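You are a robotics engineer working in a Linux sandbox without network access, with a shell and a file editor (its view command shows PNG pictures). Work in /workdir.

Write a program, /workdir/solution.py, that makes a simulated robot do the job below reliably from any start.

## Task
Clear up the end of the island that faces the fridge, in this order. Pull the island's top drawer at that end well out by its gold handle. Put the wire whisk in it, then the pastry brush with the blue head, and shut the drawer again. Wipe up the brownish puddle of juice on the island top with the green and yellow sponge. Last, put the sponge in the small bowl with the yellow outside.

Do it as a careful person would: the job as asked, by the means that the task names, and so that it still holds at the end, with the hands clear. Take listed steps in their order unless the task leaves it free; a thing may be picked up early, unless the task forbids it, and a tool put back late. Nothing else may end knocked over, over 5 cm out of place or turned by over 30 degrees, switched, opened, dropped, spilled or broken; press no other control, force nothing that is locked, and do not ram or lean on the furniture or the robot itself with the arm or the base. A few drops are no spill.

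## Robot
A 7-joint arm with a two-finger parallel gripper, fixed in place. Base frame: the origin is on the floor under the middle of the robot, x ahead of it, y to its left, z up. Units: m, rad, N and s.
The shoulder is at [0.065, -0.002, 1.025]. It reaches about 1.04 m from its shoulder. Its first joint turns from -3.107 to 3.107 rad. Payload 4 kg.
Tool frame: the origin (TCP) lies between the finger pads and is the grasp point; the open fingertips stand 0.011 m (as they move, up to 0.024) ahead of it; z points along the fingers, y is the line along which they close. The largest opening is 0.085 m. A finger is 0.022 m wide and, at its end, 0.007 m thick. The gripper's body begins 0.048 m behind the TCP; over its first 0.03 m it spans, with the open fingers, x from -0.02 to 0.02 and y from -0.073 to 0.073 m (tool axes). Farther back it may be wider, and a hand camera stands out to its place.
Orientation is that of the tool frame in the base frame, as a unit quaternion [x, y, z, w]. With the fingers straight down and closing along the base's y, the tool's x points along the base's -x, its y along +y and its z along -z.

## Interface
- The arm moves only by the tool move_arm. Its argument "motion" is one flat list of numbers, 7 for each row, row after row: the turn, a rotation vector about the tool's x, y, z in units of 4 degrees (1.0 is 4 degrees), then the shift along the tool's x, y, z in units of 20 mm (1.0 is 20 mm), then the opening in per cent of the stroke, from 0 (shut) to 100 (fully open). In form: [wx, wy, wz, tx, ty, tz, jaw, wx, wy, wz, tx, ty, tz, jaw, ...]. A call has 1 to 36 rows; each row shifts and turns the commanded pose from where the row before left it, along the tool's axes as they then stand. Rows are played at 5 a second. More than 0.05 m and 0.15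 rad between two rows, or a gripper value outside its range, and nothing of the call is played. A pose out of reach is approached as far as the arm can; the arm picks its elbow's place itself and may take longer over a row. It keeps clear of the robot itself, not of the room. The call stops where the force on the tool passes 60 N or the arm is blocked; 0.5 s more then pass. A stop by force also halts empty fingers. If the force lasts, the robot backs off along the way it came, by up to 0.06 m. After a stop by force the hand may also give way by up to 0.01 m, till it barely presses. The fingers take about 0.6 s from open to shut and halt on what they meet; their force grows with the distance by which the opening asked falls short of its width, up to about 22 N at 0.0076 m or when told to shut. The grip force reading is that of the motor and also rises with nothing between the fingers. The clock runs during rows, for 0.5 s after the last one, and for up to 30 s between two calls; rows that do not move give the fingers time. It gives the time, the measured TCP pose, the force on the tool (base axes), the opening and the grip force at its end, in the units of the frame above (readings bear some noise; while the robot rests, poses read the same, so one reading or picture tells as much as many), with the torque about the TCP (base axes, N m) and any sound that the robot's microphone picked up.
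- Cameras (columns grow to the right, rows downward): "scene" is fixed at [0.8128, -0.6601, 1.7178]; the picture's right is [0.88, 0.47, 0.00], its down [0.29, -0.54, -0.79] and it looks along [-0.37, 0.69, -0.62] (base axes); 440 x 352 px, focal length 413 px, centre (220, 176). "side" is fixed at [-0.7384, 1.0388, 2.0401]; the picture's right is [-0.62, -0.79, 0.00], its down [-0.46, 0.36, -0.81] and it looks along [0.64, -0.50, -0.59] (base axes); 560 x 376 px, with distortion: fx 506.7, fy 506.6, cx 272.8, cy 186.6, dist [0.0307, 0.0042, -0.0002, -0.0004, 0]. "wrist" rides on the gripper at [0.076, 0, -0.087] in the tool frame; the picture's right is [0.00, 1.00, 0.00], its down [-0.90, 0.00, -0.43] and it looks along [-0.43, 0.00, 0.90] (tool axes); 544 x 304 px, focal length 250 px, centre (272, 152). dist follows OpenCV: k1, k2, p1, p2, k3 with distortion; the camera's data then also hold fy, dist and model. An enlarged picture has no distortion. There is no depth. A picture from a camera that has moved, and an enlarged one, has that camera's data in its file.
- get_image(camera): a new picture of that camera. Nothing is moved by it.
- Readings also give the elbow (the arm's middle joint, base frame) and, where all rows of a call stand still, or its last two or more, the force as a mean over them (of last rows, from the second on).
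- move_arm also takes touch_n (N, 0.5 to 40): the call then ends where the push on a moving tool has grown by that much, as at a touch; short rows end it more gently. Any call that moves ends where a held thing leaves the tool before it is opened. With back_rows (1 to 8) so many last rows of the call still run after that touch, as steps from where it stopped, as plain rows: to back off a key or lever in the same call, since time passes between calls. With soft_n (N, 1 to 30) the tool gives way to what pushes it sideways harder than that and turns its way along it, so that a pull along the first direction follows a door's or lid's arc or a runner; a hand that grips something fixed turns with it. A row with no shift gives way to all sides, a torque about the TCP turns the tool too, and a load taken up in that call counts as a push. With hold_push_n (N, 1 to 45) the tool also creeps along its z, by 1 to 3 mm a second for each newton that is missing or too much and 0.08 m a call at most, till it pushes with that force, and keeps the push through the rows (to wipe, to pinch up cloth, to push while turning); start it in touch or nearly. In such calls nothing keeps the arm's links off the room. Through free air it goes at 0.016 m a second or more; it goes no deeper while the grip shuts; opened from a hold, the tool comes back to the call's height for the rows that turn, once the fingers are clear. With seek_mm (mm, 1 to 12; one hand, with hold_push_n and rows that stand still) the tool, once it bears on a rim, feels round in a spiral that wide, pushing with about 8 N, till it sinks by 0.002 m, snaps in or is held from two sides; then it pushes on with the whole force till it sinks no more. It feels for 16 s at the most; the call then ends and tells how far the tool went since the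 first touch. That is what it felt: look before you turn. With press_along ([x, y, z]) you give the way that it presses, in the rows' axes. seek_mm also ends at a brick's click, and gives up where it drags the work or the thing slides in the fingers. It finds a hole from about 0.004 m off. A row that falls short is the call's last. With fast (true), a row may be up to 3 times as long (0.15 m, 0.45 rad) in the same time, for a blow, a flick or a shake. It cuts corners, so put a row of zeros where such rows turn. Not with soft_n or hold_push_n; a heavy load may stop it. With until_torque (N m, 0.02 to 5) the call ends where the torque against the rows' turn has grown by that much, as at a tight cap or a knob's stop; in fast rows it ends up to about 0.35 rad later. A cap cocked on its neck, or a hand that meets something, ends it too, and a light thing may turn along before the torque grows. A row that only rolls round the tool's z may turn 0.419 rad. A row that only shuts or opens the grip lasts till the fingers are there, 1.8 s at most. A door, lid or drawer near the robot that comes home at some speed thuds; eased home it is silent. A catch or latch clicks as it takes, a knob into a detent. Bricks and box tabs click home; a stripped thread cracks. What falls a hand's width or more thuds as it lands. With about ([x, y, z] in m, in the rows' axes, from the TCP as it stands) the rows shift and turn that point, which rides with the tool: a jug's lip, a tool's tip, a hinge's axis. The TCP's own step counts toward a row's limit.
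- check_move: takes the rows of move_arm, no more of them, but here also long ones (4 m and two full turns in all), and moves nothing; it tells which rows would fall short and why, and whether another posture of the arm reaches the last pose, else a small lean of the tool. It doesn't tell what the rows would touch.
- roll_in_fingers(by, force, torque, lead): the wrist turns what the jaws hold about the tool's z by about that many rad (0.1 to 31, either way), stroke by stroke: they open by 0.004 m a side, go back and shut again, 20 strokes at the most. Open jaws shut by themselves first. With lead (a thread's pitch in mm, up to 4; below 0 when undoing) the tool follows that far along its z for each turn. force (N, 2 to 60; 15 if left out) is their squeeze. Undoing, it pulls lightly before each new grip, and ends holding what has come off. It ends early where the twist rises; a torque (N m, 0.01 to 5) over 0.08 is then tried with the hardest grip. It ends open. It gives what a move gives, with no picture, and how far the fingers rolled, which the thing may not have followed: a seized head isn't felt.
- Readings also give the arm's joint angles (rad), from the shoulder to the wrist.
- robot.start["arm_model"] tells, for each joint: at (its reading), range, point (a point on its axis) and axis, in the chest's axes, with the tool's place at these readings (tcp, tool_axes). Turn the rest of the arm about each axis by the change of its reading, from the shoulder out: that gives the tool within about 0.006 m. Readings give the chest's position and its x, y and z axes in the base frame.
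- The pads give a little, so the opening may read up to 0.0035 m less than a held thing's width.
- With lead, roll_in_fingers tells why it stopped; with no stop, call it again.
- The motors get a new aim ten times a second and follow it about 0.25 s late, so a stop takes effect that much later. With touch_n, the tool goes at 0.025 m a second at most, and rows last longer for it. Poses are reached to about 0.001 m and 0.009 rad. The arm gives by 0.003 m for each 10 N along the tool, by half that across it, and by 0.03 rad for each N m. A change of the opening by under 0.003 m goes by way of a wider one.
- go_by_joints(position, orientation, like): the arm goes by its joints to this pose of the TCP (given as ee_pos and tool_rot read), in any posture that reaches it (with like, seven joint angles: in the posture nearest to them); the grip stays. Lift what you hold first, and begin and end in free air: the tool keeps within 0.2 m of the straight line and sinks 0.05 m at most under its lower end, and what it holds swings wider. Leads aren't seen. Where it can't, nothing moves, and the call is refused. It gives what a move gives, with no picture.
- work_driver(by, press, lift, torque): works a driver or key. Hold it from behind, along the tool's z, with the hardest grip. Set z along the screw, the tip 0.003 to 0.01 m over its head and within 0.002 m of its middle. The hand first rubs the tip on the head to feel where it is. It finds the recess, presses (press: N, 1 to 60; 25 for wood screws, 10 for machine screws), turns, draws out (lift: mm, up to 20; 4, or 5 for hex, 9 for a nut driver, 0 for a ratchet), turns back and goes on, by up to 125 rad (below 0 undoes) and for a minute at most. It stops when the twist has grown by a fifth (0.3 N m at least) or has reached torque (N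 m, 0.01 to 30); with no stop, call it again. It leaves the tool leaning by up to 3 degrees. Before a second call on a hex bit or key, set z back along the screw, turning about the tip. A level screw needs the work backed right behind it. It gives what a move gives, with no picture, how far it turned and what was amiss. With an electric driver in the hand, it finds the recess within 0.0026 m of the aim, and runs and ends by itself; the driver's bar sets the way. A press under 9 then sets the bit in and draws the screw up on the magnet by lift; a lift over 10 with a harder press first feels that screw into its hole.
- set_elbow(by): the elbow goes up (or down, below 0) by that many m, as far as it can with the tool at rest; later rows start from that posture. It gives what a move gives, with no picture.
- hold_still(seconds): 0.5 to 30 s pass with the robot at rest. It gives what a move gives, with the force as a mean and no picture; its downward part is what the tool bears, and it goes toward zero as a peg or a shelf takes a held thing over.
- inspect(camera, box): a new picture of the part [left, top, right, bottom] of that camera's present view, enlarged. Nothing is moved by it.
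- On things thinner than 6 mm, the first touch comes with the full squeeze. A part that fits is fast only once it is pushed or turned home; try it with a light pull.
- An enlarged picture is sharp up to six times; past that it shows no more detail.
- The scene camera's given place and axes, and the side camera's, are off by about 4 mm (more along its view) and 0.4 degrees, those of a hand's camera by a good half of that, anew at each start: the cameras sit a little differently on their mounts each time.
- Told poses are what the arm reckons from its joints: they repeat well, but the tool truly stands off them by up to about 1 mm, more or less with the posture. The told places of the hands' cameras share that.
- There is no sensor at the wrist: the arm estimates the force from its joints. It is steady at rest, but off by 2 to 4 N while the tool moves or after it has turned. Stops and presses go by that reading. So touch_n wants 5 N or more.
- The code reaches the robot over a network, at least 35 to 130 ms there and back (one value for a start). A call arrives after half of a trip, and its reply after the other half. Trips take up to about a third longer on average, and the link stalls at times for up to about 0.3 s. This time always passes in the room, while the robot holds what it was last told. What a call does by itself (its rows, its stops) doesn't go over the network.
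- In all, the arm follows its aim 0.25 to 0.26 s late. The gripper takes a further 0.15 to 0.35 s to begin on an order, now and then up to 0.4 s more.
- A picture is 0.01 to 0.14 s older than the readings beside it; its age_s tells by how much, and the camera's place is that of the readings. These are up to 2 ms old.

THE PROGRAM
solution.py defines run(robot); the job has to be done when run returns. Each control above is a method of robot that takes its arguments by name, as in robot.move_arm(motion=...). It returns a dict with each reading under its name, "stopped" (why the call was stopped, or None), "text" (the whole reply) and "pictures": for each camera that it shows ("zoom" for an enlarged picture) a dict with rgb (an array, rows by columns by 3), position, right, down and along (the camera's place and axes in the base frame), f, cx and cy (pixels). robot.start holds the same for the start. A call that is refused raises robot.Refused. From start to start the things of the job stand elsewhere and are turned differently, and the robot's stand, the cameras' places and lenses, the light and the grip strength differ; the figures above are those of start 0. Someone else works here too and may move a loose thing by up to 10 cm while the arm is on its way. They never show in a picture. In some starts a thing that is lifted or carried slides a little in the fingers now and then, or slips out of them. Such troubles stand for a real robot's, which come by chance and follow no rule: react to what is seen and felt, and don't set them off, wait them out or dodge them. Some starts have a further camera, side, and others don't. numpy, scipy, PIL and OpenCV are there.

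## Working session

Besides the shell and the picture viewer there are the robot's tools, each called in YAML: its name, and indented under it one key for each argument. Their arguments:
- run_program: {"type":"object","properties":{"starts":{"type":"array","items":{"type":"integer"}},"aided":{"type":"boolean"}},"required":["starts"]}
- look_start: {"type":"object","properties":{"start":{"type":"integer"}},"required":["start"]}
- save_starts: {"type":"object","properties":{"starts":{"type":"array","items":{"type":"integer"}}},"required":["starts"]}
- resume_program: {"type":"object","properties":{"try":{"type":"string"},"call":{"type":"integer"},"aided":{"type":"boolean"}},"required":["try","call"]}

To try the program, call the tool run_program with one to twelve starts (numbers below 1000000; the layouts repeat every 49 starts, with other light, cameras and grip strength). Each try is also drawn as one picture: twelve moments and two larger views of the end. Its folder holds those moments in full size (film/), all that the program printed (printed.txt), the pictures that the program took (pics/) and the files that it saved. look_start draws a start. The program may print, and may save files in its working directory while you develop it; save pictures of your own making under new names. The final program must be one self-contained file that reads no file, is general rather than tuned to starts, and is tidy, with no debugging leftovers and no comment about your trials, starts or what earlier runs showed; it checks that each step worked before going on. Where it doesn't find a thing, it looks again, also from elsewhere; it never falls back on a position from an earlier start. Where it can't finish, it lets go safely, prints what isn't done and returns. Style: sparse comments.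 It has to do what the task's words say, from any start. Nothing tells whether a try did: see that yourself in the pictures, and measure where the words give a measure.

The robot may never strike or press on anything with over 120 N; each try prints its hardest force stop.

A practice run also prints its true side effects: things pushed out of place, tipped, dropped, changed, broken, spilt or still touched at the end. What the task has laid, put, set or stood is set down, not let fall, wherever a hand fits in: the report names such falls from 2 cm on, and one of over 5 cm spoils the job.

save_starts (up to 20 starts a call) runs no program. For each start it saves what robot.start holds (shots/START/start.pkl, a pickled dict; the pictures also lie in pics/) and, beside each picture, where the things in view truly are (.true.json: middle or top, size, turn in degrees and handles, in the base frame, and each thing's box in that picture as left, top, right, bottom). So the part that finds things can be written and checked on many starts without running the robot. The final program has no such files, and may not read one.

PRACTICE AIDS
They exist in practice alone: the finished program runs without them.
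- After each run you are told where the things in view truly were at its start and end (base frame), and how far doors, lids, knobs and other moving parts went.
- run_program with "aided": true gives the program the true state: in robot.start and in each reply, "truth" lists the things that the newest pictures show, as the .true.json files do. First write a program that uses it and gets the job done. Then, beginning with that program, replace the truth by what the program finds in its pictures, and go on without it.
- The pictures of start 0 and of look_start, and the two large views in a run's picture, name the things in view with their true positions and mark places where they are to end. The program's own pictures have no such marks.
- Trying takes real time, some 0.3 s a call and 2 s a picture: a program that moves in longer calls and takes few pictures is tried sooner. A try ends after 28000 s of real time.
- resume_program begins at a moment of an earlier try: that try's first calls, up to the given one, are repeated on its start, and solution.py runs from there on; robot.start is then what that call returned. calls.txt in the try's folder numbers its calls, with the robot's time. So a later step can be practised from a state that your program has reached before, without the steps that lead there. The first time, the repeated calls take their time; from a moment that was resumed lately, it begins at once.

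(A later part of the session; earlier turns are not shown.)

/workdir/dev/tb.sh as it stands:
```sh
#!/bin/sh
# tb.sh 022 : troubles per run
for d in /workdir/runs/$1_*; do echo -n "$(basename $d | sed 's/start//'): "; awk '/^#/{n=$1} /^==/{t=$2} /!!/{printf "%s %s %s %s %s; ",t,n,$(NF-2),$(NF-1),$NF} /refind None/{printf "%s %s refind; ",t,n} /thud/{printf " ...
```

run_program:
  starts: [163,168,169,170,171,173,175,176,177,178,180,181]
  aided: true

```text
start 163: the program ran to its end; ended at 284 s after 126 calls; force stops 0; side effects: none; picture: runs/029_start163/film.png
truly, at the start (base frame, m): left top drawer middle [0.568, 0.554, 0.766], slid to 0.0 (shut 0.0, open 0.46); whisk middle [0.18, 0.767, 0.937], turned -90.0 degrees; pastry brush middle [0.235, 0.473, 0.916], turned -178.0 degrees; sponge middle [0.486, 0.48, 0.926]; cereal bowl middle [0.356, 0.783, 0.944], turned -10.0 degrees
truly, at the end (base frame, m): left top drawer middle [0.568, 0.554, 0.766], slid to 0.0 (shut 0.0, open 0.46); whisk middle [0.433, 0.667, 0.769], turned -1.0 degrees; pastry brush middle [0.435, 0.458, 0.748], turned 0.0 degrees; sponge middle [0.358, 0.786, 0.951]; cereal bowl middle [0.356, 0.783, 0.944], turned -10.0 degrees; apple middle [0.287, 1.041, 0.955], turned 0.0 degrees; serving bowl middle [0.32, 1.05, 0.96], turned 0.0 degrees; orange middle [0.353, 1.071, 0.956], turned 39.0 degrees
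truly, parts that move: left top drawer slides from 0 (shut) to 460 (open) mm: 0 at the start, 0 to 398.7 on the way, 0 at the end; right pantry door turns from 0 (shut) to 105 (open) degrees: 0 at the start, 0 to 0 on the way, 0 at the end; left pantry door turns from 0 (shut) to 95 (open) degrees: 0 at the start, 0 to 0 on the way, 0 at the end; kitchen scale tare button slides from 0 (shut) to 2 (open) mm: -0 at the start, -0 to -0 on the way, -0 at the end
20 22 19 25 11 20 9 All done.

start 168: the program ran to its end; ended at 260 s after 109 calls; force stops 0; side effects: none; picture: runs/029_start168/film.png
truly, at the start (base frame, m): left top drawer middle [0.793, 0.062, 0.766], slid to 0.0 (shut 0.0, open 0.46); whisk middle [0.677, 0.456, 0.937], turned -118.0 degrees; pastry brush middle [0.527, 0.224, 0.916], turned 70.0 degrees; sponge middle [0.65, 0.113, 0.926]; cereal bowl middle [0.843, 0.356, 0.944], turned 116.0 degrees
truly, at the end (base frame, m): left top drawer middle [0.793, 0.062, 0.766], slid to 0.0 (shut 0.0, open 0.46); whisk middle [0.681, 0.189, 0.769], turned -45.0 degrees; pastry brush middle [0.627, 0.092, 0.748], turned 135.0 degrees; sponge middle [0.846, 0.358, 0.951]; cereal bowl middle [0.843, 0.356, 0.944], turned 116.0 degrees; apple middle [0.939, 0.604, 0.955], turned -45.0 degrees; serving bowl middle [0.969, 0.587, 0.96], turned -45.0 degrees; orange middle [1.007, 0.579, 0.956], turned -6.0 degrees; lemon middle [1.11, 0.262, 0.938], turned -45.0 degrees; water jug middle [1.145, 0.411, 1.015], turned -105.0 degrees
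truly, parts that move: left top drawer slides from 0 (shut) to 460 (open) mm: 0 at the start, 0 to 297 on the way, 0 at the end; kitchen scale tare button slides from 0 (shut) to 2 (open) mm: -0 at the start, -0 to -0 on the way, -0 at the end; right pantry door turns from 0 (shut) to 105 (open) degrees: 0 at the start, 0 to 0 on the way, 0 at the end; left pantry door turns from 0 (shut) to 95 (open) degrees: 0 at the start, 0 to 0 on the way, 0 at the end
14 20 19 18 12 17 9 All done.

start 169: the program ran to its end; ended at 263 s after 120 calls; force stops 0; side effects: none; picture: runs/029_start169/film.png
truly, at the start (base frame, m): left top drawer middle [0.722, 0.203, 0.766], slid to 0.0 (shut 0.0, open 0.46); whisk middle [0.633, 0.589, 0.937], turned -144.0 degrees; pastry brush middle [0.384, 0.294, 0.916], turned 146.0 degrees; sponge middle [0.449, 0.455, 0.926]; cereal bowl middle [0.802, 0.432, 0.944], turned 142.0 degrees
truly, at the end (base frame, m): left top drawer middle [0.722, 0.203, 0.766], slid to 0.0 (shut 0.0, open 0.46); whisk middle [0.561, 0.278, 0.769], turned -45.0 degrees; pastry brush middle [0.662, 0.136, 0.748], turned -44.0 degrees; sponge middle [0.806, 0.434, 0.951]; cereal bowl middle [0.802, 0.432, 0.944], turned 142.0 degrees; lemon middle [1.039, 0.403, 0.938], turned -45.0 degrees; kitchen scale middle [1.018, 0.213, 0.919], turned -45.0 degrees; water jug middle [1.075, 0.552, 1.015], turned -105.0 degrees; serving bowl middle [0.898, 0.729, 0.96], turned -45.0 degrees; apple middle [0.868, 0.746, 0.955], turned -45.0 degrees; orange middle [0.936, 0.721, 0.956], turned -6.0 degrees; kitchen scale tare button middle [0.996, 0.113, 0.929], slid to -0.0 (shut 0.0, open 0.002)
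truly, parts that move: left top drawer slides from 0 (shut) to 460 (open) mm: 0 at the start, 0 to 197 on the way, 0 at the end; kitchen scale tare button slides from 0 (shut) to 2 (open) mm: -0 at the start, -0 to -0 on the way, -0 at the end; right pantry door turns from 0 (shut) to 105 (open) degrees: 0 at the start, 0 to 0 on the way, 0 at the end; left pantry door turns from 0 (shut) to 95 (open) degrees: 0 at the start, 0 to 0 on the way, 0 at the end; dial turns from 0 (shut) to 355 (open) degrees: 0 at the start, 0 to 0 on the way, 0 at the end
17 24 24 18 12 16 9 All done.

start 170: the program ran to its end; ended at 265 s after 118 calls; force stops 0; side effects: none; picture: runs/029_start170/film.png
truly, at the start (base frame, m): left top drawer middle [0.722, -0.08, 0.766], slid to 0.0 (shut 0.0, open 0.46); whisk middle [0.616, 0.32, 0.937], turned -161.0 degrees; pastry brush middle [0.399, 0.031, 0.916], turned 137.0 degrees; sponge middle [0.537, 0.069, 0.926]; cereal bowl middle [0.78, 0.168, 0.944], turned -111.0 degrees
truly, at the end (base frame, m): left top drawer middle [0.722, -0.08, 0.766], slid to 0.0 (shut 0.0, open 0.46); whisk middle [0.585, -0.026, 0.769], turned -49.0 degrees; pastry brush middle [0.508, 0.001, 0.748], turned 135.0 degrees; sponge middle [0.78, 0.17, 0.95]; cereal bowl middle [0.78, 0.168, 0.944], turned -111.0 degrees; apple middle [0.868, 0.463, 0.955], turned -45.0 degrees; lemon middle [1.039, 0.121, 0.938], turned -45.0 degrees; serving bowl middle [0.898, 0.446, 0.96], turned -45.0 degrees; orange middle [0.936, 0.438, 0.956], turned -6.0 degrees; water jug middle [1.075, 0.269, 1.015], turned -105.0 degrees
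truly, parts that move: left top drawer slides from 0 (shut) to 460 (open) mm: 0 at the start, 0 to 197.2 on the way, 0 at the end; kitchen scale tare button slides from 0 (shut) to 2 (open) mm: -0 at the start, -0 to -0 on the way, -0 at the end; right pantry door turns from 0 (shut) to 105 (open) degrees: 0 at the start, 0 to 0 on the way, 0 at the end; left pantry door turns from 0 (shut) to 95 (open) degrees: 0 at the start, 0 to 0 on the way, 0 at the end
16 19 22 21 12 18 10 All done.

start 171: the program ran to its end; ended at 274 s after 118 calls; force stops 0; side effects: none; picture: runs/029_start171/film.png
truly, at the start (base frame, m): left top drawer middle [0.668, 0.554, 0.766], slid to 0.0 (shut 0.0, open 0.46); whisk middle [0.342, 0.778, 0.937], turned 45.0 degrees; pastry brush middle [0.524, 0.379, 0.916], turned 166.0 degrees; sponge middle [0.296, 0.482, 0.926]; cereal bowl middle [0.599, 0.759, 0.944], turned 13.0 degrees
truly, at the end (base frame, m): left top drawer middle [0.668, 0.554, 0.766], slid to 0.0 (shut 0.0, open 0.46); whisk middle [0.567, 0.669, 0.769], turned -1.0 degrees; pastry brush middle [0.528, 0.457, 0.748], turned -179.0 degrees; sponge middle [0.603, 0.762, 0.951]; cereal bowl middle [0.599, 0.759, 0.944], turned 13.0 degrees; lemon middle [0.75, 0.92, 0.938], turned 0.0 degrees; kitchen scale middle [0.87, 0.77, 0.919], turned 0.0 degrees
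truly, parts that move: left top drawer slides from 0 (shut) to 460 (open) mm: 0 at the start, 0 to 397.5 on the way, 0 at the end; kitchen scale tare button slides from 0 (shut) to 2 (open) mm: -0 at the start, -0 to -0 on the way, -0 at the end; left pantry door turns from 0 (shut) to 95 (open) degrees: 0 at the start, 0 to 0 on the way, 0 at the end; right pantry door turns from 0 (shut) to 105 (open) degrees: 0 at the start, 0 to 0 on the way, 0 at the end; dial turns from 0 (shut) to 355 (open) degrees: 0 at the start, 0 to 0 on the way, 0 at the end
17 22 20 17 11 21 10 All done.

start 173: the program ran to its end; ended at 297 s after 129 calls; force stops 0; side effects: none; picture: runs/029_start173/film.png
truly, at the start (base frame, m): left top drawer middle [0.568, 0.454, 0.766], slid to 0.0 (shut 0.0, open 0.46); whisk middle [0.22, 0.67, 0.937], turned 90.0 degrees; pastry brush middle [0.376, 0.319, 0.916], turned 125.0 degrees; sponge middle [0.229, 0.301, 0.926]; cereal bowl middle [0.402, 0.704, 0.944], turned -155.0 degrees
truly, at the end (base frame, m): left top drawer middle [0.568, 0.454, 0.766], slid to 0.0 (shut 0.0, open 0.46); whisk middle [0.414, 0.561, 0.769], turned 179.0 degrees; pastry brush middle [0.471, 0.358, 0.748], turned 0.0 degrees; sponge middle [0.402, 0.705, 0.95]; cereal bowl middle [0.402, 0.704, 0.944], turned -155.0 degrees; apple middle [0.287, 0.941, 0.955], turned 0.0 degrees; serving bowl middle [0.32, 0.95, 0.96], turned 0.0 degrees; orange middle [0.353, 0.971, 0.956], turned 39.0 degrees; lemon middle [0.65, 0.82, 0.938], turned 0.0 degrees; water jug middle [0.57, 0.95, 1.015], turned -60.0 degrees
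truly, parts that move: left top drawer slides from 0 (shut) to 460 (open) mm: 0 at the start, 0 to 396.3 on the way, 0 at the end; kitchen scale tare button slides from 0 (shut) to 2 (open) mm: -0 at the start, -0 to -0 on the way, -0 at the end; left pantry door turns from 0 (shut) to 95 (open) degrees: 0 at the start, 0 to 0 on the way, 0 at the end; right pantry door turns from 0 (shut) to 105 (open) degrees: 0 at the start, 0 to 0 on the way, 0 at the end
21 23 21 19 15 20 10 All done.

start 175: the program ran to its end; ended at 276 s after 126 calls; force stops 0; side effects: none; picture: runs/029_start175/film.png
truly, at the start (base frame, m): left top drawer middle [0.722, -0.08, 0.766], slid to 0.0 (shut 0.0, open 0.46); whisk middle [0.683, 0.3, 0.937], turned -58.0 degrees; pastry brush middle [0.434, -0.013, 0.916], turned -26.0 degrees; sponge middle [0.466, 0.139, 0.926]; cereal bowl middle [0.872, 0.058, 0.944], turned -42.0 degrees
truly, at the end (base frame, m): left top drawer middle [0.722, -0.08, 0.766], slid to 0.0 (shut 0.0, open 0.46); whisk middle [0.532, -0.004, 0.767], turned 133.0 degrees; pastry brush middle [0.637, -0.123, 0.748], turned -45.0 degrees; sponge middle [0.872, 0.058, 0.95]; cereal bowl middle [0.872, 0.058, 0.944], turned -42.0 degrees; lemon middle [1.039, 0.121, 0.938], turned -45.0 degrees; kitchen scale middle [1.018, -0.07, 0.919], turned -45.0 degrees; kitchen scale tare button middle [0.996, -0.17, 0.929], slid to -0.0 (shut 0.0, open 0.002); water jug middle [1.075, 0.269, 1.015], turned -105.0 degrees
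truly, parts that move: left top drawer slides from 0 (shut) to 460 (open) mm: 0 at the start, 0 to 197.2 on the way, 0 at the end; kitchen scale tare button slides from 0 (shut) to 2 (open) mm: -0 at the start, -0 to -0 on the way, -0 at the end; left pantry door turns from 0 (shut) to 95 (open) degrees: 0 at the start, 0 to 0 on the way, 0 at the end; right pantry door turns from 0 (shut) to 105 (open) degrees: 0 at the start, 0 to 0 on the way, 0 at the end; dial turns from 0 (shut) to 355 (open) degrees: 0 at the start, 0 to 0 on the way, 0 at the end
21 20 18 20 12 25 10 All done.

start 176: the program ran to its end; ended at 266 s after 123 calls; force stops 0; side effects: none; picture: runs/029_start176/film.png
truly, at the start (base frame, m): left top drawer middle [0.722, 0.132, 0.766], slid to 0.0 (shut 0.0, open 0.46); whisk middle [0.551, 0.504, 0.937], turned 48.0 degrees; pastry brush middle [0.51, 0.307, 0.916], turned 53.0 degrees; sponge middle [0.626, 0.155, 0.926]; cereal bowl middle [0.765, 0.487, 0.944], turned -138.0 degrees
truly, at the end (base frame, m): left top drawer middle [0.722, 0.132, 0.766], slid to 0.0 (shut 0.0, open 0.46); whisk middle [0.545, 0.216, 0.769], turned 137.0 degrees; pastry brush middle [0.635, 0.089, 0.748], turned -44.0 degrees; sponge middle [0.768, 0.49, 0.951]; cereal bowl middle [0.765, 0.487, 0.944], turned -138.0 degrees; apple middle [0.868, 0.675, 0.955], turned -45.0 degrees; serving bowl middle [0.898, 0.658, 0.96], turned -45.0 degrees; orange middle [0.936, 0.65, 0.956], turned -6.0 degrees; water jug middle [1.075, 0.481, 1.015], turned -105.0 degrees; lemon middle [1.039, 0.333, 0.938], turned -45.0 degrees
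truly, parts that move: left top drawer slides from 0 (shut) to 460 (open) mm: 0 at the start, 0 to 197 on the way, 0 at the end; right pantry door turns from 0 (shut) to 105 (open) degrees: 0 at the start, 0 to 0 on the way, 0 at the end; left pantry door turns from 0 (shut) to 95 (open) degrees: 0 at the start, 0 to 0 on the way, 0 at the end; kitchen scale tare button slides from 0 (shut) to 2 (open) mm: -0 at the start, -0 to -0 on the way, -0 at the end
16 23 18 23 11 22 10 All done.

start 177: the program ran to its end; ended at 300 s after 129 calls; force stops 0; side effects: none; picture: runs/029_start177/film.png
truly, at the start (base frame, m): left top drawer middle [0.793, -0.151, 0.766], slid to 0.0 (shut 0.0, open 0.46); whisk middle [0.697, 0.209, 0.937], turned 135.0 degrees; pastry brush middle [0.486, -0.07, 0.916], turned -92.0 degrees; sponge middle [0.626, -0.155, 0.926]; cereal bowl middle [0.927, 0.086, 0.944], turned 151.0 degrees
truly, at the end (base frame, m): left top drawer middle [0.793, -0.151, 0.766], slid to 0.0006 (shut 0.0, open 0.46); whisk middle [0.769, 0.032, 0.769], turned 134.0 degrees; pastry brush middle [0.627, -0.122, 0.748], turned -44.0 degrees; sponge middle [0.931, 0.086, 0.951]; cereal bowl middle [0.927, 0.086, 0.944], turned 151.0 degrees; lemon middle [1.11, 0.049, 0.938], turned -45.0 degrees; apple middle [0.939, 0.392, 0.955], turned -45.0 degrees; serving bowl middle [0.969, 0.375, 0.96], turned -45.0 degrees; orange middle [1.007, 0.367, 0.956], turned -6.0 degrees; water jug middle [1.146, 0.198, 1.015], turned -105.0 degrees; kitchen scale middle [1.089, -0.141, 0.919], turned -45.0 degrees
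truly, parts that move: left top drawer slides from 0 (shut) to 460 (open) mm: 0 at the start, 0 to 400.3 on the way, 0.6 at the end; kitchen scale tare button slides from 0 (shut) to 2 (open) mm: -0 at the start, -0 to -0 on the way, -0 at the end; left pantry door turns from 0 (shut) to 95 (open) degrees: 0 at the start, 0 to 0 on the way, 0 at the end; right pantry door turns from 0 (shut) to 105 (open) degrees: 0 at the start, 0 to 0 on the way, 0 at the end; dial turns from 0 (shut) to 355 (open) degrees: 0 at the start, 0 to 0 on the way, 0 at the end
17 22 22 28 13 17 10 All done.

start 178: the program ran to its end; ended at 276 s after 123 calls; force stops 0; side effects: none; picture: runs/029_start178/film.png
truly, at the start (base frame, m): left top drawer middle [0.722, -0.009, 0.766], slid to 0.0 (shut 0.0, open 0.46); whisk middle [0.549, 0.298, 0.937], turned -152.0 degrees; pastry brush middle [0.438, 0.127, 0.916], turned -45.0 degrees; sponge middle [0.415, 0.056, 0.926]; cereal bowl middle [0.795, 0.291, 0.944], turned -140.0 degrees
truly, at the end (base frame, m): left top drawer middle [0.722, -0.009, 0.766], slid to 0.0 (shut 0.0, open 0.46); whisk middle [0.606, 0.012, 0.769], turned -47.0 degrees; pastry brush middle [0.526, 0.042, 0.748], turned 136.0 degrees; sponge middle [0.795, 0.291, 0.951]; cereal bowl middle [0.795, 0.291, 0.944], turned -140.0 degrees; apple middle [0.868, 0.534, 0.955], turned -45.0 degrees; serving bowl middle [0.898, 0.517, 0.96], turned -45.0 degrees; orange middle [0.936, 0.509, 0.956], turned -6.0 degrees; lemon middle [1.039, 0.191, 0.938], turned -45.0 degrees; water jug middle [1.075, 0.34, 1.015], turned -105.0 degrees
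truly, parts that move: left top drawer slides from 0 (shut) to 460 (open) mm: 0 at the start, 0 to 197.1 on the way, 0 at the end; left pantry door turns from 0 (shut) to 95 (open) degrees: 0 at the start, 0 to 0 on the way, 0 at the end; right pantry door turns from 0 (shut) to 105 (open) degrees: 0 at the start, 0 to 0 on the way, 0 at the end; kitchen scale tare button slides from 0 (shut) to 2 (open) mm: -0 at the start, -0 to -0 on the way, -0 at the end
19 17 30 19 10 18 10 All done.

start 180: the program ran to its end; ended at 262 s after 112 calls; force stops 0; side effects: none; picture: runs/029_start180/film.png
truly, at the start (base frame, m): left top drawer middle [0.793, 0.061, 0.766], slid to 0.0 (shut 0.0, open 0.46); whisk middle [0.7, 0.46, 0.937], turned 45.0 degrees; pastry brush middle [0.646, 0.106, 0.916], turned 159.0 degrees; sponge middle [0.45, 0.218, 0.926]; cereal bowl middle [0.869, 0.306, 0.944], turned 73.0 degrees
truly, at the end (base frame, m): left top drawer middle [0.793, 0.061, 0.766], slid to 0.0 (shut 0.0, open 0.46); whisk middle [0.665, 0.2, 0.769], turned 134.0 degrees; pastry brush middle [0.672, 0.043, 0.748], turned 135.0 degrees; sponge middle [0.873, 0.309, 0.951]; cereal bowl middle [0.869, 0.306, 0.944], turned 73.0 degrees; lemon middle [1.11, 0.262, 0.938], turned -45.0 degrees; apple middle [0.939, 0.604, 0.955], turned -45.0 degrees; serving bowl middle [0.969, 0.587, 0.96], turned -45.0 degrees; water jug middle [1.146, 0.41, 1.015], turned -105.0 degrees; orange middle [1.007, 0.579, 0.956], turned -6.0 degrees; kitchen scale middle [1.089, 0.071, 0.919], turned -45.0 degrees
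truly, parts that move: left top drawer slides from 0 (shut) to 460 (open) mm: 0 at the start, 0 to 297.1 on the way, 0 at the end; kitchen scale tare button slides from 0 (shut) to 2 (open) mm: -0 at the start, -0 to -0 on the way, -0 at the end; right pantry door turns from 0 (shut) to 105 (open) degrees: 0 at the start, 0 to 0 on the way, 0 at the end; left pantry door turns from 0 (shut) to 95 (open) degrees: 0 at the start, 0 to 0 on the way, 0 at the end
16 21 18 16 12 19 10 All done.

start 181: the program ran to its end; ended at 299 s after 138 calls; force stops 0; side effects: none; picture: runs/029_start181/film.png
truly, at the start (base frame, m): left top drawer middle [0.318, 0.604, 0.766], slid to 0.0 (shut 0.0, open 0.46); whisk middle [0.029, 0.831, 0.937], turned 0.0 degrees; pastry brush middle [0.044, 0.432, 0.916], turned 170.0 degrees; sponge middle [0.065, 0.563, 0.926]; cereal bowl middle [0.277, 0.83, 0.944], turned 166.0 degrees
truly, at the end (base frame, m): left top drawer middle [0.318, 0.604, 0.766], slid to 0.0 (shut 0.0, open 0.46); whisk middle [0.253, 0.537, 0.767], turned -4.0 degrees; pastry brush middle [0.175, 0.494, 0.748], turned -178.0 degrees; sponge middle [0.278, 0.834, 0.951]; cereal bowl middle [0.277, 0.83, 0.944], turned 166.0 degrees; lemon middle [0.4, 0.97, 0.938], turned 0.0 degrees; kitchen scale middle [0.52, 0.82, 0.919], turned 0.0 degrees; kitchen scale tare button middle [0.575, 0.734, 0.929], slid to -0.0 (shut 0.0, open 0.002); water jug middle [0.32, 1.1, 1.015], turned -60.0 degrees
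truly, parts that move: left top drawer slides from 0 (shut) to 460 (open) mm: 0 at the start, 0 to 182.5 on the way, 0 at the end; kitchen scale tare button slides from 0 (shut) to 2 (open) mm: -0 at the start, -0 to -0 on the way, -0 at the end; right pantry door turns from 0 (shut) to 105 (open) degrees: 0 at the start, 0 to 0 on the way, 0 at the end; left pantry door turns from 0 (shut) to 95 (open) degrees: 0 at the start, 0 to 0 on the way, 0 at the end; dial turns from 0 (shut) to 355 (open) degrees: 0 at the start, 0 to 0 on the way, 0 at the end
18 24 21 31 10 24 10 All done.
```

```bash
cd /workdir/dev; ./tb.sh 029
```

```text
029_163: 
029_168: 
029_169: 
029_170: 
029_171: 
029_173: 
029_175: 
029_176: 
029_177: 
029_178: whisk #45 refind; 
029_180: brush #68 brush slipped out; 
029_181: 
```

run_program:
  starts: [182,183,185,187,188,189,190,191,193,194,196,198]
  aided: true

```text
start 182: the program ran to its end; ended at 249 s after 113 calls; force stops 0; side effects: none; picture: runs/030_start182/film.png
truly, at the start (base frame, m): left top drawer middle [0.652, 0.274, 0.766], slid to 0.0 (shut 0.0, open 0.46); whisk middle [0.558, 0.672, 0.937], turned 45.0 degrees; pastry brush middle [0.474, 0.3, 0.916], turned -46.0 degrees; sponge middle [0.346, 0.443, 0.926]; cereal bowl middle [0.669, 0.57, 0.944], turned 84.0 degrees
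truly, at the end (base frame, m): left top drawer middle [0.652, 0.274, 0.766], slid to 0.0 (shut 0.0, open 0.46); whisk middle [0.539, 0.279, 0.769], turned 136.0 degrees; pastry brush middle [0.583, 0.201, 0.748], turned -43.0 degrees; sponge middle [0.672, 0.571, 0.951]; cereal bowl middle [0.669, 0.57, 0.944], turned 84.0 degrees; apple middle [0.797, 0.816, 0.955], turned -45.0 degrees; serving bowl middle [0.827, 0.799, 0.96], turned -45.0 degrees; lemon middle [0.969, 0.474, 0.938], turned -45.0 degrees; orange middle [0.865, 0.791, 0.956], turned -6.0 degrees
truly, parts that move: left top drawer slides from 0 (shut) to 460 (open) mm: 0 at the start, 0 to 181.7 on the way, 0 at the end; kitchen scale tare button slides from 0 (shut) to 2 (open) mm: -0 at the start, -0 to -0 on the way, -0 at the end; right pantry door turns from 0 (shut) to 105 (open) degrees: 0 at the start, 0 to 0 on the way, 0 at the end; left pantry door turns from 0 (shut) to 95 (open) degrees: 0 at the start, 0 to 0 on the way, 0 at the end
15 24 20 15 10 19 10 All done.

start 183: the program ran to its end; ended at 265 s after 119 calls; force stops 0; side effects: none; picture: runs/030_start183/film.png
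truly, at the start (base frame, m): left top drawer middle [0.722, 0.061, 0.766], slid to 0.0 (shut 0.0, open 0.46); whisk middle [0.629, 0.46, 0.937], turned 45.0 degrees; pastry brush middle [0.39, 0.189, 0.916], turned 160.0 degrees; sponge middle [0.679, 0.347, 0.926]; cereal bowl middle [0.848, 0.238, 0.944], turned -142.0 degrees
truly, at the end (base frame, m): left top drawer middle [0.722, 0.061, 0.766], slid to 0.0 (shut 0.0, open 0.46); whisk middle [0.568, 0.119, 0.769], turned 135.0 degrees; pastry brush middle [0.665, -0.007, 0.748], turned -44.0 degrees; sponge middle [0.851, 0.238, 0.951]; cereal bowl middle [0.848, 0.238, 0.944], turned -142.0 degrees; lemon middle [1.039, 0.262, 0.938], turned -45.0 degrees; kitchen scale middle [1.018, 0.071, 0.919], turned -45.0 degrees; kitchen scale tare button middle [0.996, -0.029, 0.929], slid to -0.0 (shut 0.0, open 0.002); water jug middle [1.075, 0.411, 1.015], turned -105.0 degrees; serving bowl middle [0.898, 0.587, 0.96], turned -45.0 degrees
truly, parts that move: left top drawer slides from 0 (shut) to 460 (open) mm: 0 at the start, 0 to 197.1 on the way, 0 at the end; kitchen scale tare button slides from 0 (shut) to 2 (open) mm: -0 at the start, -0 to -0 on the way, -0 at the end; right pantry door turns from 0 (shut) to 105 (open) degrees: 0 at the start, 0 to 0 on the way, 0 at the end; left pantry door turns from 0 (shut) to 95 (open) degrees: 0 at the start, 0 to 0 on the way, 0 at the end; dial turns from 0 (shut) to 355 (open) degrees: 0 at the start, 0 to 0 on the way, 0 at the end
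18 17 26 21 11 17 9 All done.

start 185: the program ran to its end; ended at 279 s after 126 calls; force stops 0; side effects: none; picture: runs/030_start185/film.png
truly, at the start (base frame, m): left top drawer middle [0.793, 0.062, 0.766], slid to 0.0 (shut 0.0, open 0.46); whisk middle [0.7, 0.46, 0.937], turned 45.0 degrees; pastry brush middle [0.435, 0.26, 0.916], turned 42.0 degrees; sponge middle [0.495, 0.146, 0.926]; cereal bowl middle [0.866, 0.297, 0.944], turned 30.0 degrees
truly, at the end (base frame, m): left top drawer middle [0.793, 0.062, 0.766], slid to 0.0 (shut 0.0, open 0.46); whisk middle [0.693, 0.175, 0.769], turned 134.0 degrees; pastry brush middle [0.657, 0.06, 0.748], turned -45.0 degrees; sponge middle [0.869, 0.298, 0.951]; cereal bowl middle [0.866, 0.297, 0.944], turned 30.0 degrees; lemon middle [1.11, 0.262, 0.938], turned -45.0 degrees; serving bowl middle [0.969, 0.587, 0.96], turned -45.0 degrees; apple middle [0.939, 0.604, 0.955], turned -45.0 degrees; water jug middle [1.145, 0.411, 1.015], turned -105.0 degrees; kitchen scale middle [1.089, 0.071, 0.919], turned -45.0 degrees; orange middle [1.007, 0.579, 0.956], turned -6.0 degrees
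truly, parts that move: left top drawer slides from 0 (shut) to 460 (open) mm: 0 at the start, 0 to 297.1 on the way, 0 at the end; kitchen scale tare button slides from 0 (shut) to 2 (open) mm: -0 at the start, -0 to -0 on the way, -0 at the end; right pantry door turns from 0 (shut) to 105 (open) degrees: 0 at the start, 0 to 0 on the way, 0 at the end; left pantry door turns from 0 (shut) to 95 (open) degrees: 0 at the start, 0 to 0 on the way, 0 at the end
17 22 20 18 12 25 12 All done.

start 187: the program ran to its end; ended at 288 s after 132 calls; force stops 0; side effects: none; picture: runs/030_start187/film.png
truly, at the start (base frame, m): left top drawer middle [0.652, 0.273, 0.766], slid to 0.0 (shut 0.0, open 0.46); whisk middle [0.53, 0.639, 0.937], turned 49.0 degrees; pastry brush middle [0.445, 0.302, 0.916], turned -142.0 degrees; sponge middle [0.347, 0.446, 0.926]; cereal bowl middle [0.707, 0.594, 0.944], turned -45.0 degrees
truly, at the end (base frame, m): left top drawer middle [0.652, 0.273, 0.766], slid to 0.0 (shut 0.0, open 0.46); whisk middle [0.496, 0.327, 0.769], turned 135.0 degrees; pastry brush middle [0.585, 0.199, 0.748], turned -45.0 degrees; sponge middle [0.709, 0.596, 0.951]; cereal bowl middle [0.707, 0.594, 0.944], turned -45.0 degrees; apple middle [0.797, 0.816, 0.955], turned -45.0 degrees; serving bowl middle [0.827, 0.799, 0.96], turned -45.0 degrees; lemon middle [0.969, 0.474, 0.938], turned -45.0 degrees; orange middle [0.866, 0.791, 0.956], turned -6.0 degrees; water jug middle [1.004, 0.622, 1.015], turned -105.0 degrees
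truly, parts that move: left top drawer slides from 0 (shut) to 460 (open) mm: 0 at the start, 0 to 181.8 on the way, 0 at the end; kitchen scale tare button slides from 0 (shut) to 2 (open) mm: -0 at the start, -0 to -0 on the way, -0 at the end; right pantry door turns from 0 (shut) to 105 (open) degrees: 0 at the start, 0 to 0 on the way, 0 at the end; left pantry door turns from 0 (shut) to 95 (open) degrees: 0 at the start, 0 to 0 on the way, 0 at the end
19 27 24 20 12 18 12 All done.

start 188: the program ran to its end; ended at 294 s after 129 calls; force stops 0; side effects: none; picture: runs/030_start188/film.png
truly, at the start (base frame, m): left top drawer middle [0.654, -0.268, 0.766], slid to 0.0 (shut 0.0, open 0.46); whisk middle [0.87, 0.08, 0.937], turned 0.0 degrees; pastry brush middle [0.523, 0.058, 0.916], turned -56.0 degrees; sponge middle [0.804, -0.017, 0.926]; cereal bowl middle [0.874, -0.224, 0.944], turned 112.0 degrees
truly, at the end (base frame, m): left top drawer middle [0.654, -0.268, 0.766], slid to 0.0 (shut 0.0, open 0.46); whisk middle [0.652, -0.118, 0.769], turned 89.0 degrees; pastry brush middle [0.557, -0.2, 0.748], turned 91.0 degrees; sponge middle [0.874, -0.223, 0.95]; cereal bowl middle [0.874, -0.224, 0.944], turned 112.0 degrees; lemon middle [1.02, -0.35, 0.938], turned -90.0 degrees; kitchen scale middle [0.87, -0.47, 0.919], turned -90.0 degrees; kitchen scale tare button middle [0.784, -0.525, 0.929], slid to -0.0 (shut 0.0, open 0.002); water jug middle [1.15, -0.27, 1.015], turned -150.0 degrees
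truly, parts that move: left top drawer slides from 0 (shut) to 460 (open) mm: 0 at the start, 0 to 285.5 on the way, 0 at the end; kitchen scale tare button slides from 0 (shut) to 2 (open) mm: -0 at the start, -0 to -0 on the way, -0 at the end; right pantry door turns from 0 (shut) to 105 (open) degrees: 0 at the start, 0 to 0 on the way, 0 at the end; left pantry door turns from 0 (shut) to 95 (open) degrees: 0 at the start, 0 to 0 on the way, 0 at the end; dial turns from 0 (shut) to 355 (open) degrees: 0 at the start, 0 to 0 on the way, 0 at the end
16 23 21 27 11 21 10 All done.

start 189: the program ran to its end; ended at 292 s after 132 calls; force stops 0; side effects: none; picture: runs/030_start189/film.png
truly, at the start (base frame, m): left top drawer middle [0.718, 0.554, 0.766], slid to 0.0 (shut 0.0, open 0.46); whisk middle [0.37, 0.77, 0.937], turned 90.0 degrees; pastry brush middle [0.66, 0.436, 0.916], turned 31.0 degrees; sponge middle [0.376, 0.551, 0.926]; cereal bowl middle [0.623, 0.793, 0.944], turned 81.0 degrees
truly, at the end (base frame, m): left top drawer middle [0.718, 0.554, 0.766], slid to 0.0 (shut 0.0, open 0.46); whisk middle [0.623, 0.664, 0.769], turned -1.0 degrees; pastry brush middle [0.652, 0.454, 0.748], turned 0.0 degrees; sponge middle [0.63, 0.802, 0.953]; cereal bowl middle [0.623, 0.793, 0.944], turned 81.0 degrees; lemon middle [0.8, 0.92, 0.938], turned 0.0 degrees; apple middle [0.437, 1.041, 0.955], turned 0.0 degrees; serving bowl middle [0.47, 1.05, 0.96], turned 0.0 degrees; orange middle [0.503, 1.071, 0.956], turned 39.0 degrees; water jug middle [0.72, 1.05, 1.015], turned -60.0 degrees; kitchen scale middle [0.92, 0.77, 0.919], turned 0.0 degrees
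truly, parts that move: left top drawer slides from 0 (shut) to 460 (open) mm: 0 at the start, 0 to 395.3 on the way, 0 at the end; left pantry door turns from 0 (shut) to 95 (open) degrees: 0 at the start, 0 to 0 on the way, 0 at the end; right pantry door turns from 0 (shut) to 105 (open) degrees: 0 at the start, 0 to 0 on the way, 0 at the end; kitchen scale tare button slides from 0 (shut) to 2 (open) mm: -0 at the start, -0 to -0 on the way, -0 at the end; dial turns from 0 (shut) to 355 (open) degrees: 0 at the start, 0 to 0 on the way, 0 at the end
17 21 23 30 12 19 10 All done.

start 190: the program ran to its end; ended at 264 s after 126 calls; force stops 0; side effects: none; picture: runs/030_start190/film.png
truly, at the start (base frame, m): left top drawer middle [0.518, 0.604, 0.766], slid to 0.0 (shut 0.0, open 0.46); whisk middle [0.17, 0.82, 0.937], turned 90.0 degrees; pastry brush middle [0.342, 0.49, 0.916], turned -67.0 degrees; sponge middle [0.161, 0.593, 0.926]; cereal bowl middle [0.425, 0.885, 0.944], turned -5.0 degrees
truly, at the end (base frame, m): left top drawer middle [0.518, 0.604, 0.766], slid to 0.0 (shut 0.0, open 0.46); whisk middle [0.328, 0.528, 0.769], turned 179.0 degrees; pastry brush middle [0.525, 0.506, 0.752], turned -1.0 degrees; sponge middle [0.426, 0.888, 0.951]; cereal bowl middle [0.425, 0.885, 0.944], turned -5.0 degrees; lemon middle [0.6, 0.97, 0.938], turned 0.0 degrees; serving bowl middle [0.27, 1.1, 0.96], turned 0.0 degrees; apple middle [0.237, 1.091, 0.955], turned 0.0 degrees; water jug middle [0.52, 1.1, 1.015], turned -60.0 degrees; orange middle [0.303, 1.121, 0.956], turned 39.0 degrees; kitchen scale middle [0.72, 0.82, 0.919], turned 0.0 degrees; kitchen scale tare button middle [0.775, 0.734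, 0.929], slid to -0.0 (shut 0.0, open 0.002)
truly, parts that move: left top drawer slides from 0 (shut) to 460 (open) mm: 0 at the start, 0 to 182.5 on the way, 0 at the end; kitchen scale tare button slides from 0 (shut) to 2 (open) mm: -0 at the start, -0 to -0 on the way, -0 at the end; left pantry door turns from 0 (shut) to 95 (open) degrees: 0 at the start, 0 to 0 on the way, 0 at the end; right pantry door turns from 0 (shut) to 105 (open) degrees: 0 at the start, 0 to 0 on the way, 0 at the end; dial turns from 0 (shut) to 355 (open) degrees: 0 at the start, 0 to 0 on the way, 0 at the end
15 20 22 30 9 20 10 All done.

start 191: the program ran to its end; ended at 264 s after 125 calls; force stops 0; side effects: none; picture: runs/030_start191/film.png
truly, at the start (base frame, m): left top drawer middle [0.468, 0.654, 0.766], slid to 0.0 (shut 0.0, open 0.46); whisk middle [0.12, 0.87, 0.937], turned 90.0 degrees; pastry brush middle [0.319, 0.506, 0.916], turned -105.0 degrees; sponge middle [0.083, 0.657, 0.926]; cereal bowl middle [0.25, 0.924, 0.944], turned -3.0 degrees
truly, at the end (base frame, m): left top drawer middle [0.468, 0.654, 0.766], slid to 0.0 (shut 0.0, open 0.46); whisk middle [0.347, 0.552, 0.756], turned -174.0 degrees; pastry brush middle [0.358, 0.603, 0.748], turned 180.0 degrees; sponge middle [0.25, 0.931, 0.951]; cereal bowl middle [0.25, 0.924, 0.944], turned -3.0 degrees; apple middle [0.187, 1.141, 0.955], turned 0.0 degrees; serving bowl middle [0.22, 1.15, 0.96], turned 0.0 degrees; orange middle [0.253, 1.171, 0.956], turned 39.0 degrees; lemon middle [0.55, 1.02, 0.938], turned 0.0 degrees
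truly, parts that move: left top drawer slides from 0 (shut) to 460 (open) mm: 0 at the start, 0 to 232.5 on the way, 0 at the end; right pantry door turns from 0 (shut) to 105 (open) degrees: 0 at the start, 0 to 0 on the way, 0 at the end; left pantry door turns from 0 (shut) to 95 (open) degrees: 0 at the start, 0 to 0 on the way, 0 at the end; kitchen scale tare button slides from 0 (shut) to 2 (open) mm: -0 at the start, -0 to -0 on the way, -0 at the end
20 26 21 17 11 20 10 All done.

start 193: the program ran to its end; ended at 282 s after 133 calls; force stops 0; side effects: none; picture: runs/030_start193/film.png
truly, at the start (base frame, m): left top drawer middle [0.368, 0.654, 0.766], slid to 0.0 (shut 0.0, open 0.46); whisk middle [0.02, 0.87, 0.937], turned 90.0 degrees; pastry brush middle [0.066, 0.506, 0.916], turned -133.0 degrees; sponge middle [0.055, 0.675, 0.926]; cereal bowl middle [0.276, 0.879, 0.944], turned 49.0 degrees
truly, at the end (base frame, m): left top drawer middle [0.368, 0.654, 0.766], slid to 0.0 (shut 0.0, open 0.46); whisk middle [0.188, 0.608, 0.769], turned -178.0 degrees; pastry brush middle [0.329, 0.582, 0.748], turned -180.0 degrees; sponge middle [0.278, 0.883, 0.951]; cereal bowl middle [0.276, 0.879, 0.944], turned 49.0 degrees; lemon middle [0.45, 1.02, 0.938], turned 0.0 degrees; kitchen scale middle [0.57, 0.87, 0.919], turned 0.0 degrees; kitchen scale tare button middle [0.625, 0.784, 0.929], slid to -0.0 (shut 0.0, open 0.002)
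truly, parts that move: left top drawer slides from 0 (shut) to 460 (open) mm: 0 at the start, 0 to 232.5 on the way, 0 at the end; kitchen scale tare button slides from 0 (shut) to 2 (open) mm: -0 at the start, -0 to -0 on the way, -0 at the end; right pantry door turns from 0 (shut) to 105 (open) degrees: 0 at the start, 0 to 0 on the way, 0 at the end; left pantry door turns from 0 (shut) to 95 (open) degrees: 0 at the start, 0 to 0 on the way, 0 at the end; dial turns from 0 (shut) to 355 (open) degrees: 0 at the start, 0 to 0 on the way, 0 at the end
21 27 23 19 11 22 10 All done.

start 194: the program ran to its end; ended at 281 s after 130 calls; force stops 0; side effects: none; picture: runs/030_start194/film.png
truly, at the start (base frame, m): left top drawer middle [0.722, 0.132, 0.766], slid to 0.0 (shut 0.0, open 0.46); whisk middle [0.629, 0.531, 0.937], turned 45.0 degrees; pastry brush middle [0.493, 0.217, 0.916], turned 150.0 degrees; sponge middle [0.463, 0.388, 0.926]; cereal bowl middle [0.785, 0.415, 0.944], turned 111.0 degrees
truly, at the end (base frame, m): left top drawer middle [0.722, 0.132, 0.766], slid to 0.0 (shut 0.0, open 0.46); whisk middle [0.644, 0.198, 0.755], turned 123.0 degrees; pastry brush middle [0.592, 0.134, 0.748], turned -45.0 degrees; sponge middle [0.788, 0.417, 0.951]; cereal bowl middle [0.785, 0.415, 0.944], turned 111.0 degrees; apple middle [0.868, 0.675, 0.955], turned -45.0 degrees; lemon middle [1.039, 0.333, 0.938], turned -45.0 degrees; serving bowl middle [0.898, 0.658, 0.96], turned -45.0 degrees; orange middle [0.936, 0.65, 0.956], turned -6.0 degrees; water jug middle [1.075, 0.481, 1.015], turned -105.0 degrees; kitchen scale middle [1.018, 0.142, 0.919], turned -45.0 degrees
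truly, parts that move: left top drawer slides from 0 (shut) to 460 (open) mm: 0 at the start, 0 to 197 on the way, 0 at the end; kitchen scale tare button slides from 0 (shut) to 2 (open) mm: -0 at the start, -0 to -0 on the way, -0 at the end; right pantry door turns from 0 (shut) to 105 (open) degrees: 0 at the start, 0 to 0 on the way, 0 at the end; left pantry door turns from 0 (shut) to 95 (open) degrees: 0 at the start, 0 to 0 on the way, 0 at the end
17 22 29 22 14 17 9 All done.

start 196: the program ran to its end; ended at 159 s after 75 calls; force stops 0; side effects: none; picture: runs/030_start196/film.png
truly, at the start (base frame, m): left top drawer middle [0.581, 0.132, 0.766], slid to 0.0 (shut 0.0, open 0.46); whisk middle [0.462, 0.532, 0.937], turned -112.0 degrees; pastry brush middle [0.235, 0.259, 0.916], turned -33.0 degrees; sponge middle [0.342, 0.342, 0.926]; cereal bowl middle [0.697, 0.376, 0.944], turned 57.0 degrees
truly, at the end (base frame, m): left top drawer middle [0.581, 0.132, 0.766], slid to 0.0 (shut 0.0, open 0.46); whisk middle [0.462, 0.532, 0.937], turned -112.0 degrees; pastry brush middle [0.235, 0.259, 0.916], turned -33.0 degrees; sponge middle [0.698, 0.376, 0.95]; cereal bowl middle [0.697, 0.376, 0.944], turned 57.0 degrees; lemon middle [0.898, 0.332, 0.938], turned -45.0 degrees; water jug middle [0.933, 0.481, 1.015], turned -105.0 degrees; kitchen scale middle [0.877, 0.141, 0.919], turned -45.0 degrees; serving bowl middle [0.757, 0.658, 0.96], turned -45.0 degrees; apple middle [0.727, 0.675, 0.955], turned -45.0 degrees; orange middle [0.795, 0.65, 0.956], turned -6.0 degrees; kitchen scale tare button middle [0.855, 0.042, 0.929], slid to -0.0 (shut 0.0, open 0.002)
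truly, parts that move: left top drawer slides from 0 (shut) to 460 (open) mm: 0 at the start, 0 to 31.7 on the way, 0 at the end; kitchen scale tare button slides from 0 (shut) to 2 (open) mm: -0 at the start, -0 to -0 on the way, -0 at the end; right pantry door turns from 0 (shut) to 105 (open) degrees: 0 at the start, 0 to 0 on the way, 0 at the end; left pantry door turns from 0 (shut) to 95 (open) degrees: 0 at the start, 0 to 0 on the way, 0 at the end; dial turns from 0 (shut) to 355 (open) degrees: 0 at the start, 0 to 0 on the way, 0 at the end
16 17 8 24 9 Not done: pulling the drawer well out and putting the whisk and the brush in (it meets the robot's pedestal after 0.03 m, too little for the hand)

start 198: the program ran to its end; ended at 149 s after 73 calls; force stops 0; side effects: none; picture: runs/030_start198/film.png
truly, at the start (base frame, m): left top drawer middle [0.468, 0.554, 0.766], slid to 0.0 (shut 0.0, open 0.46); whisk middle [0.136, 0.741, 0.937], turned 71.0 degrees; pastry brush middle [0.291, 0.414, 0.916], turned 92.0 degrees; sponge middle [0.154, 0.508, 0.926]; cereal bowl middle [0.392, 0.76, 0.944], turned -173.0 degrees
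truly, at the end (base frame, m): left top drawer middle [0.468, 0.554, 0.766], slid to 0.0 (shut 0.0, open 0.46); whisk middle [0.136, 0.741, 0.937], turned 71.0 degrees; pastry brush middle [0.291, 0.414, 0.916], turned 92.0 degrees; sponge middle [0.393, 0.764, 0.951]; cereal bowl middle [0.392, 0.76, 0.944], turned -173.0 degrees; lemon middle [0.55, 0.92, 0.938], turned 0.0 degrees; kitchen scale middle [0.67, 0.77, 0.919], turned 0.0 degrees; water jug middle [0.47, 1.05, 1.015], turned -60.0 degrees; kitchen scale tare button middle [0.725, 0.684, 0.929], slid to -0.0 (shut 0.0, open 0.002); serving bowl middle [0.22, 1.05, 0.96], turned 0.0 degrees; apple middle [0.187, 1.041, 0.955], turned 0.0 degrees
truly, parts that move: left top drawer slides from 0 (shut) to 460 (open) mm: 0 at the start, 0 to 132.5 on the way, 0 at the end; kitchen scale tare button slides from 0 (shut) to 2 (open) mm: -0 at the start, -0 to -0 on the way, -0 at the end; right pantry door turns from 0 (shut) to 105 (open) degrees: 0 at the start, 0 to 0 on the way, 0 at the end; left pantry door turns from 0 (shut) to 95 (open) degrees: 0 at the start, 0 to 0 on the way, 0 at the end; dial turns from 0 (shut) to 355 (open) degrees: 0 at the start, 0 to 0 on the way, 0 at the end
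14 19 8 22 9 Not done: pulling the drawer well out and putting the whisk and the brush in (it meets the robot's pedestal after 0.13 m, too little for the hand)
```

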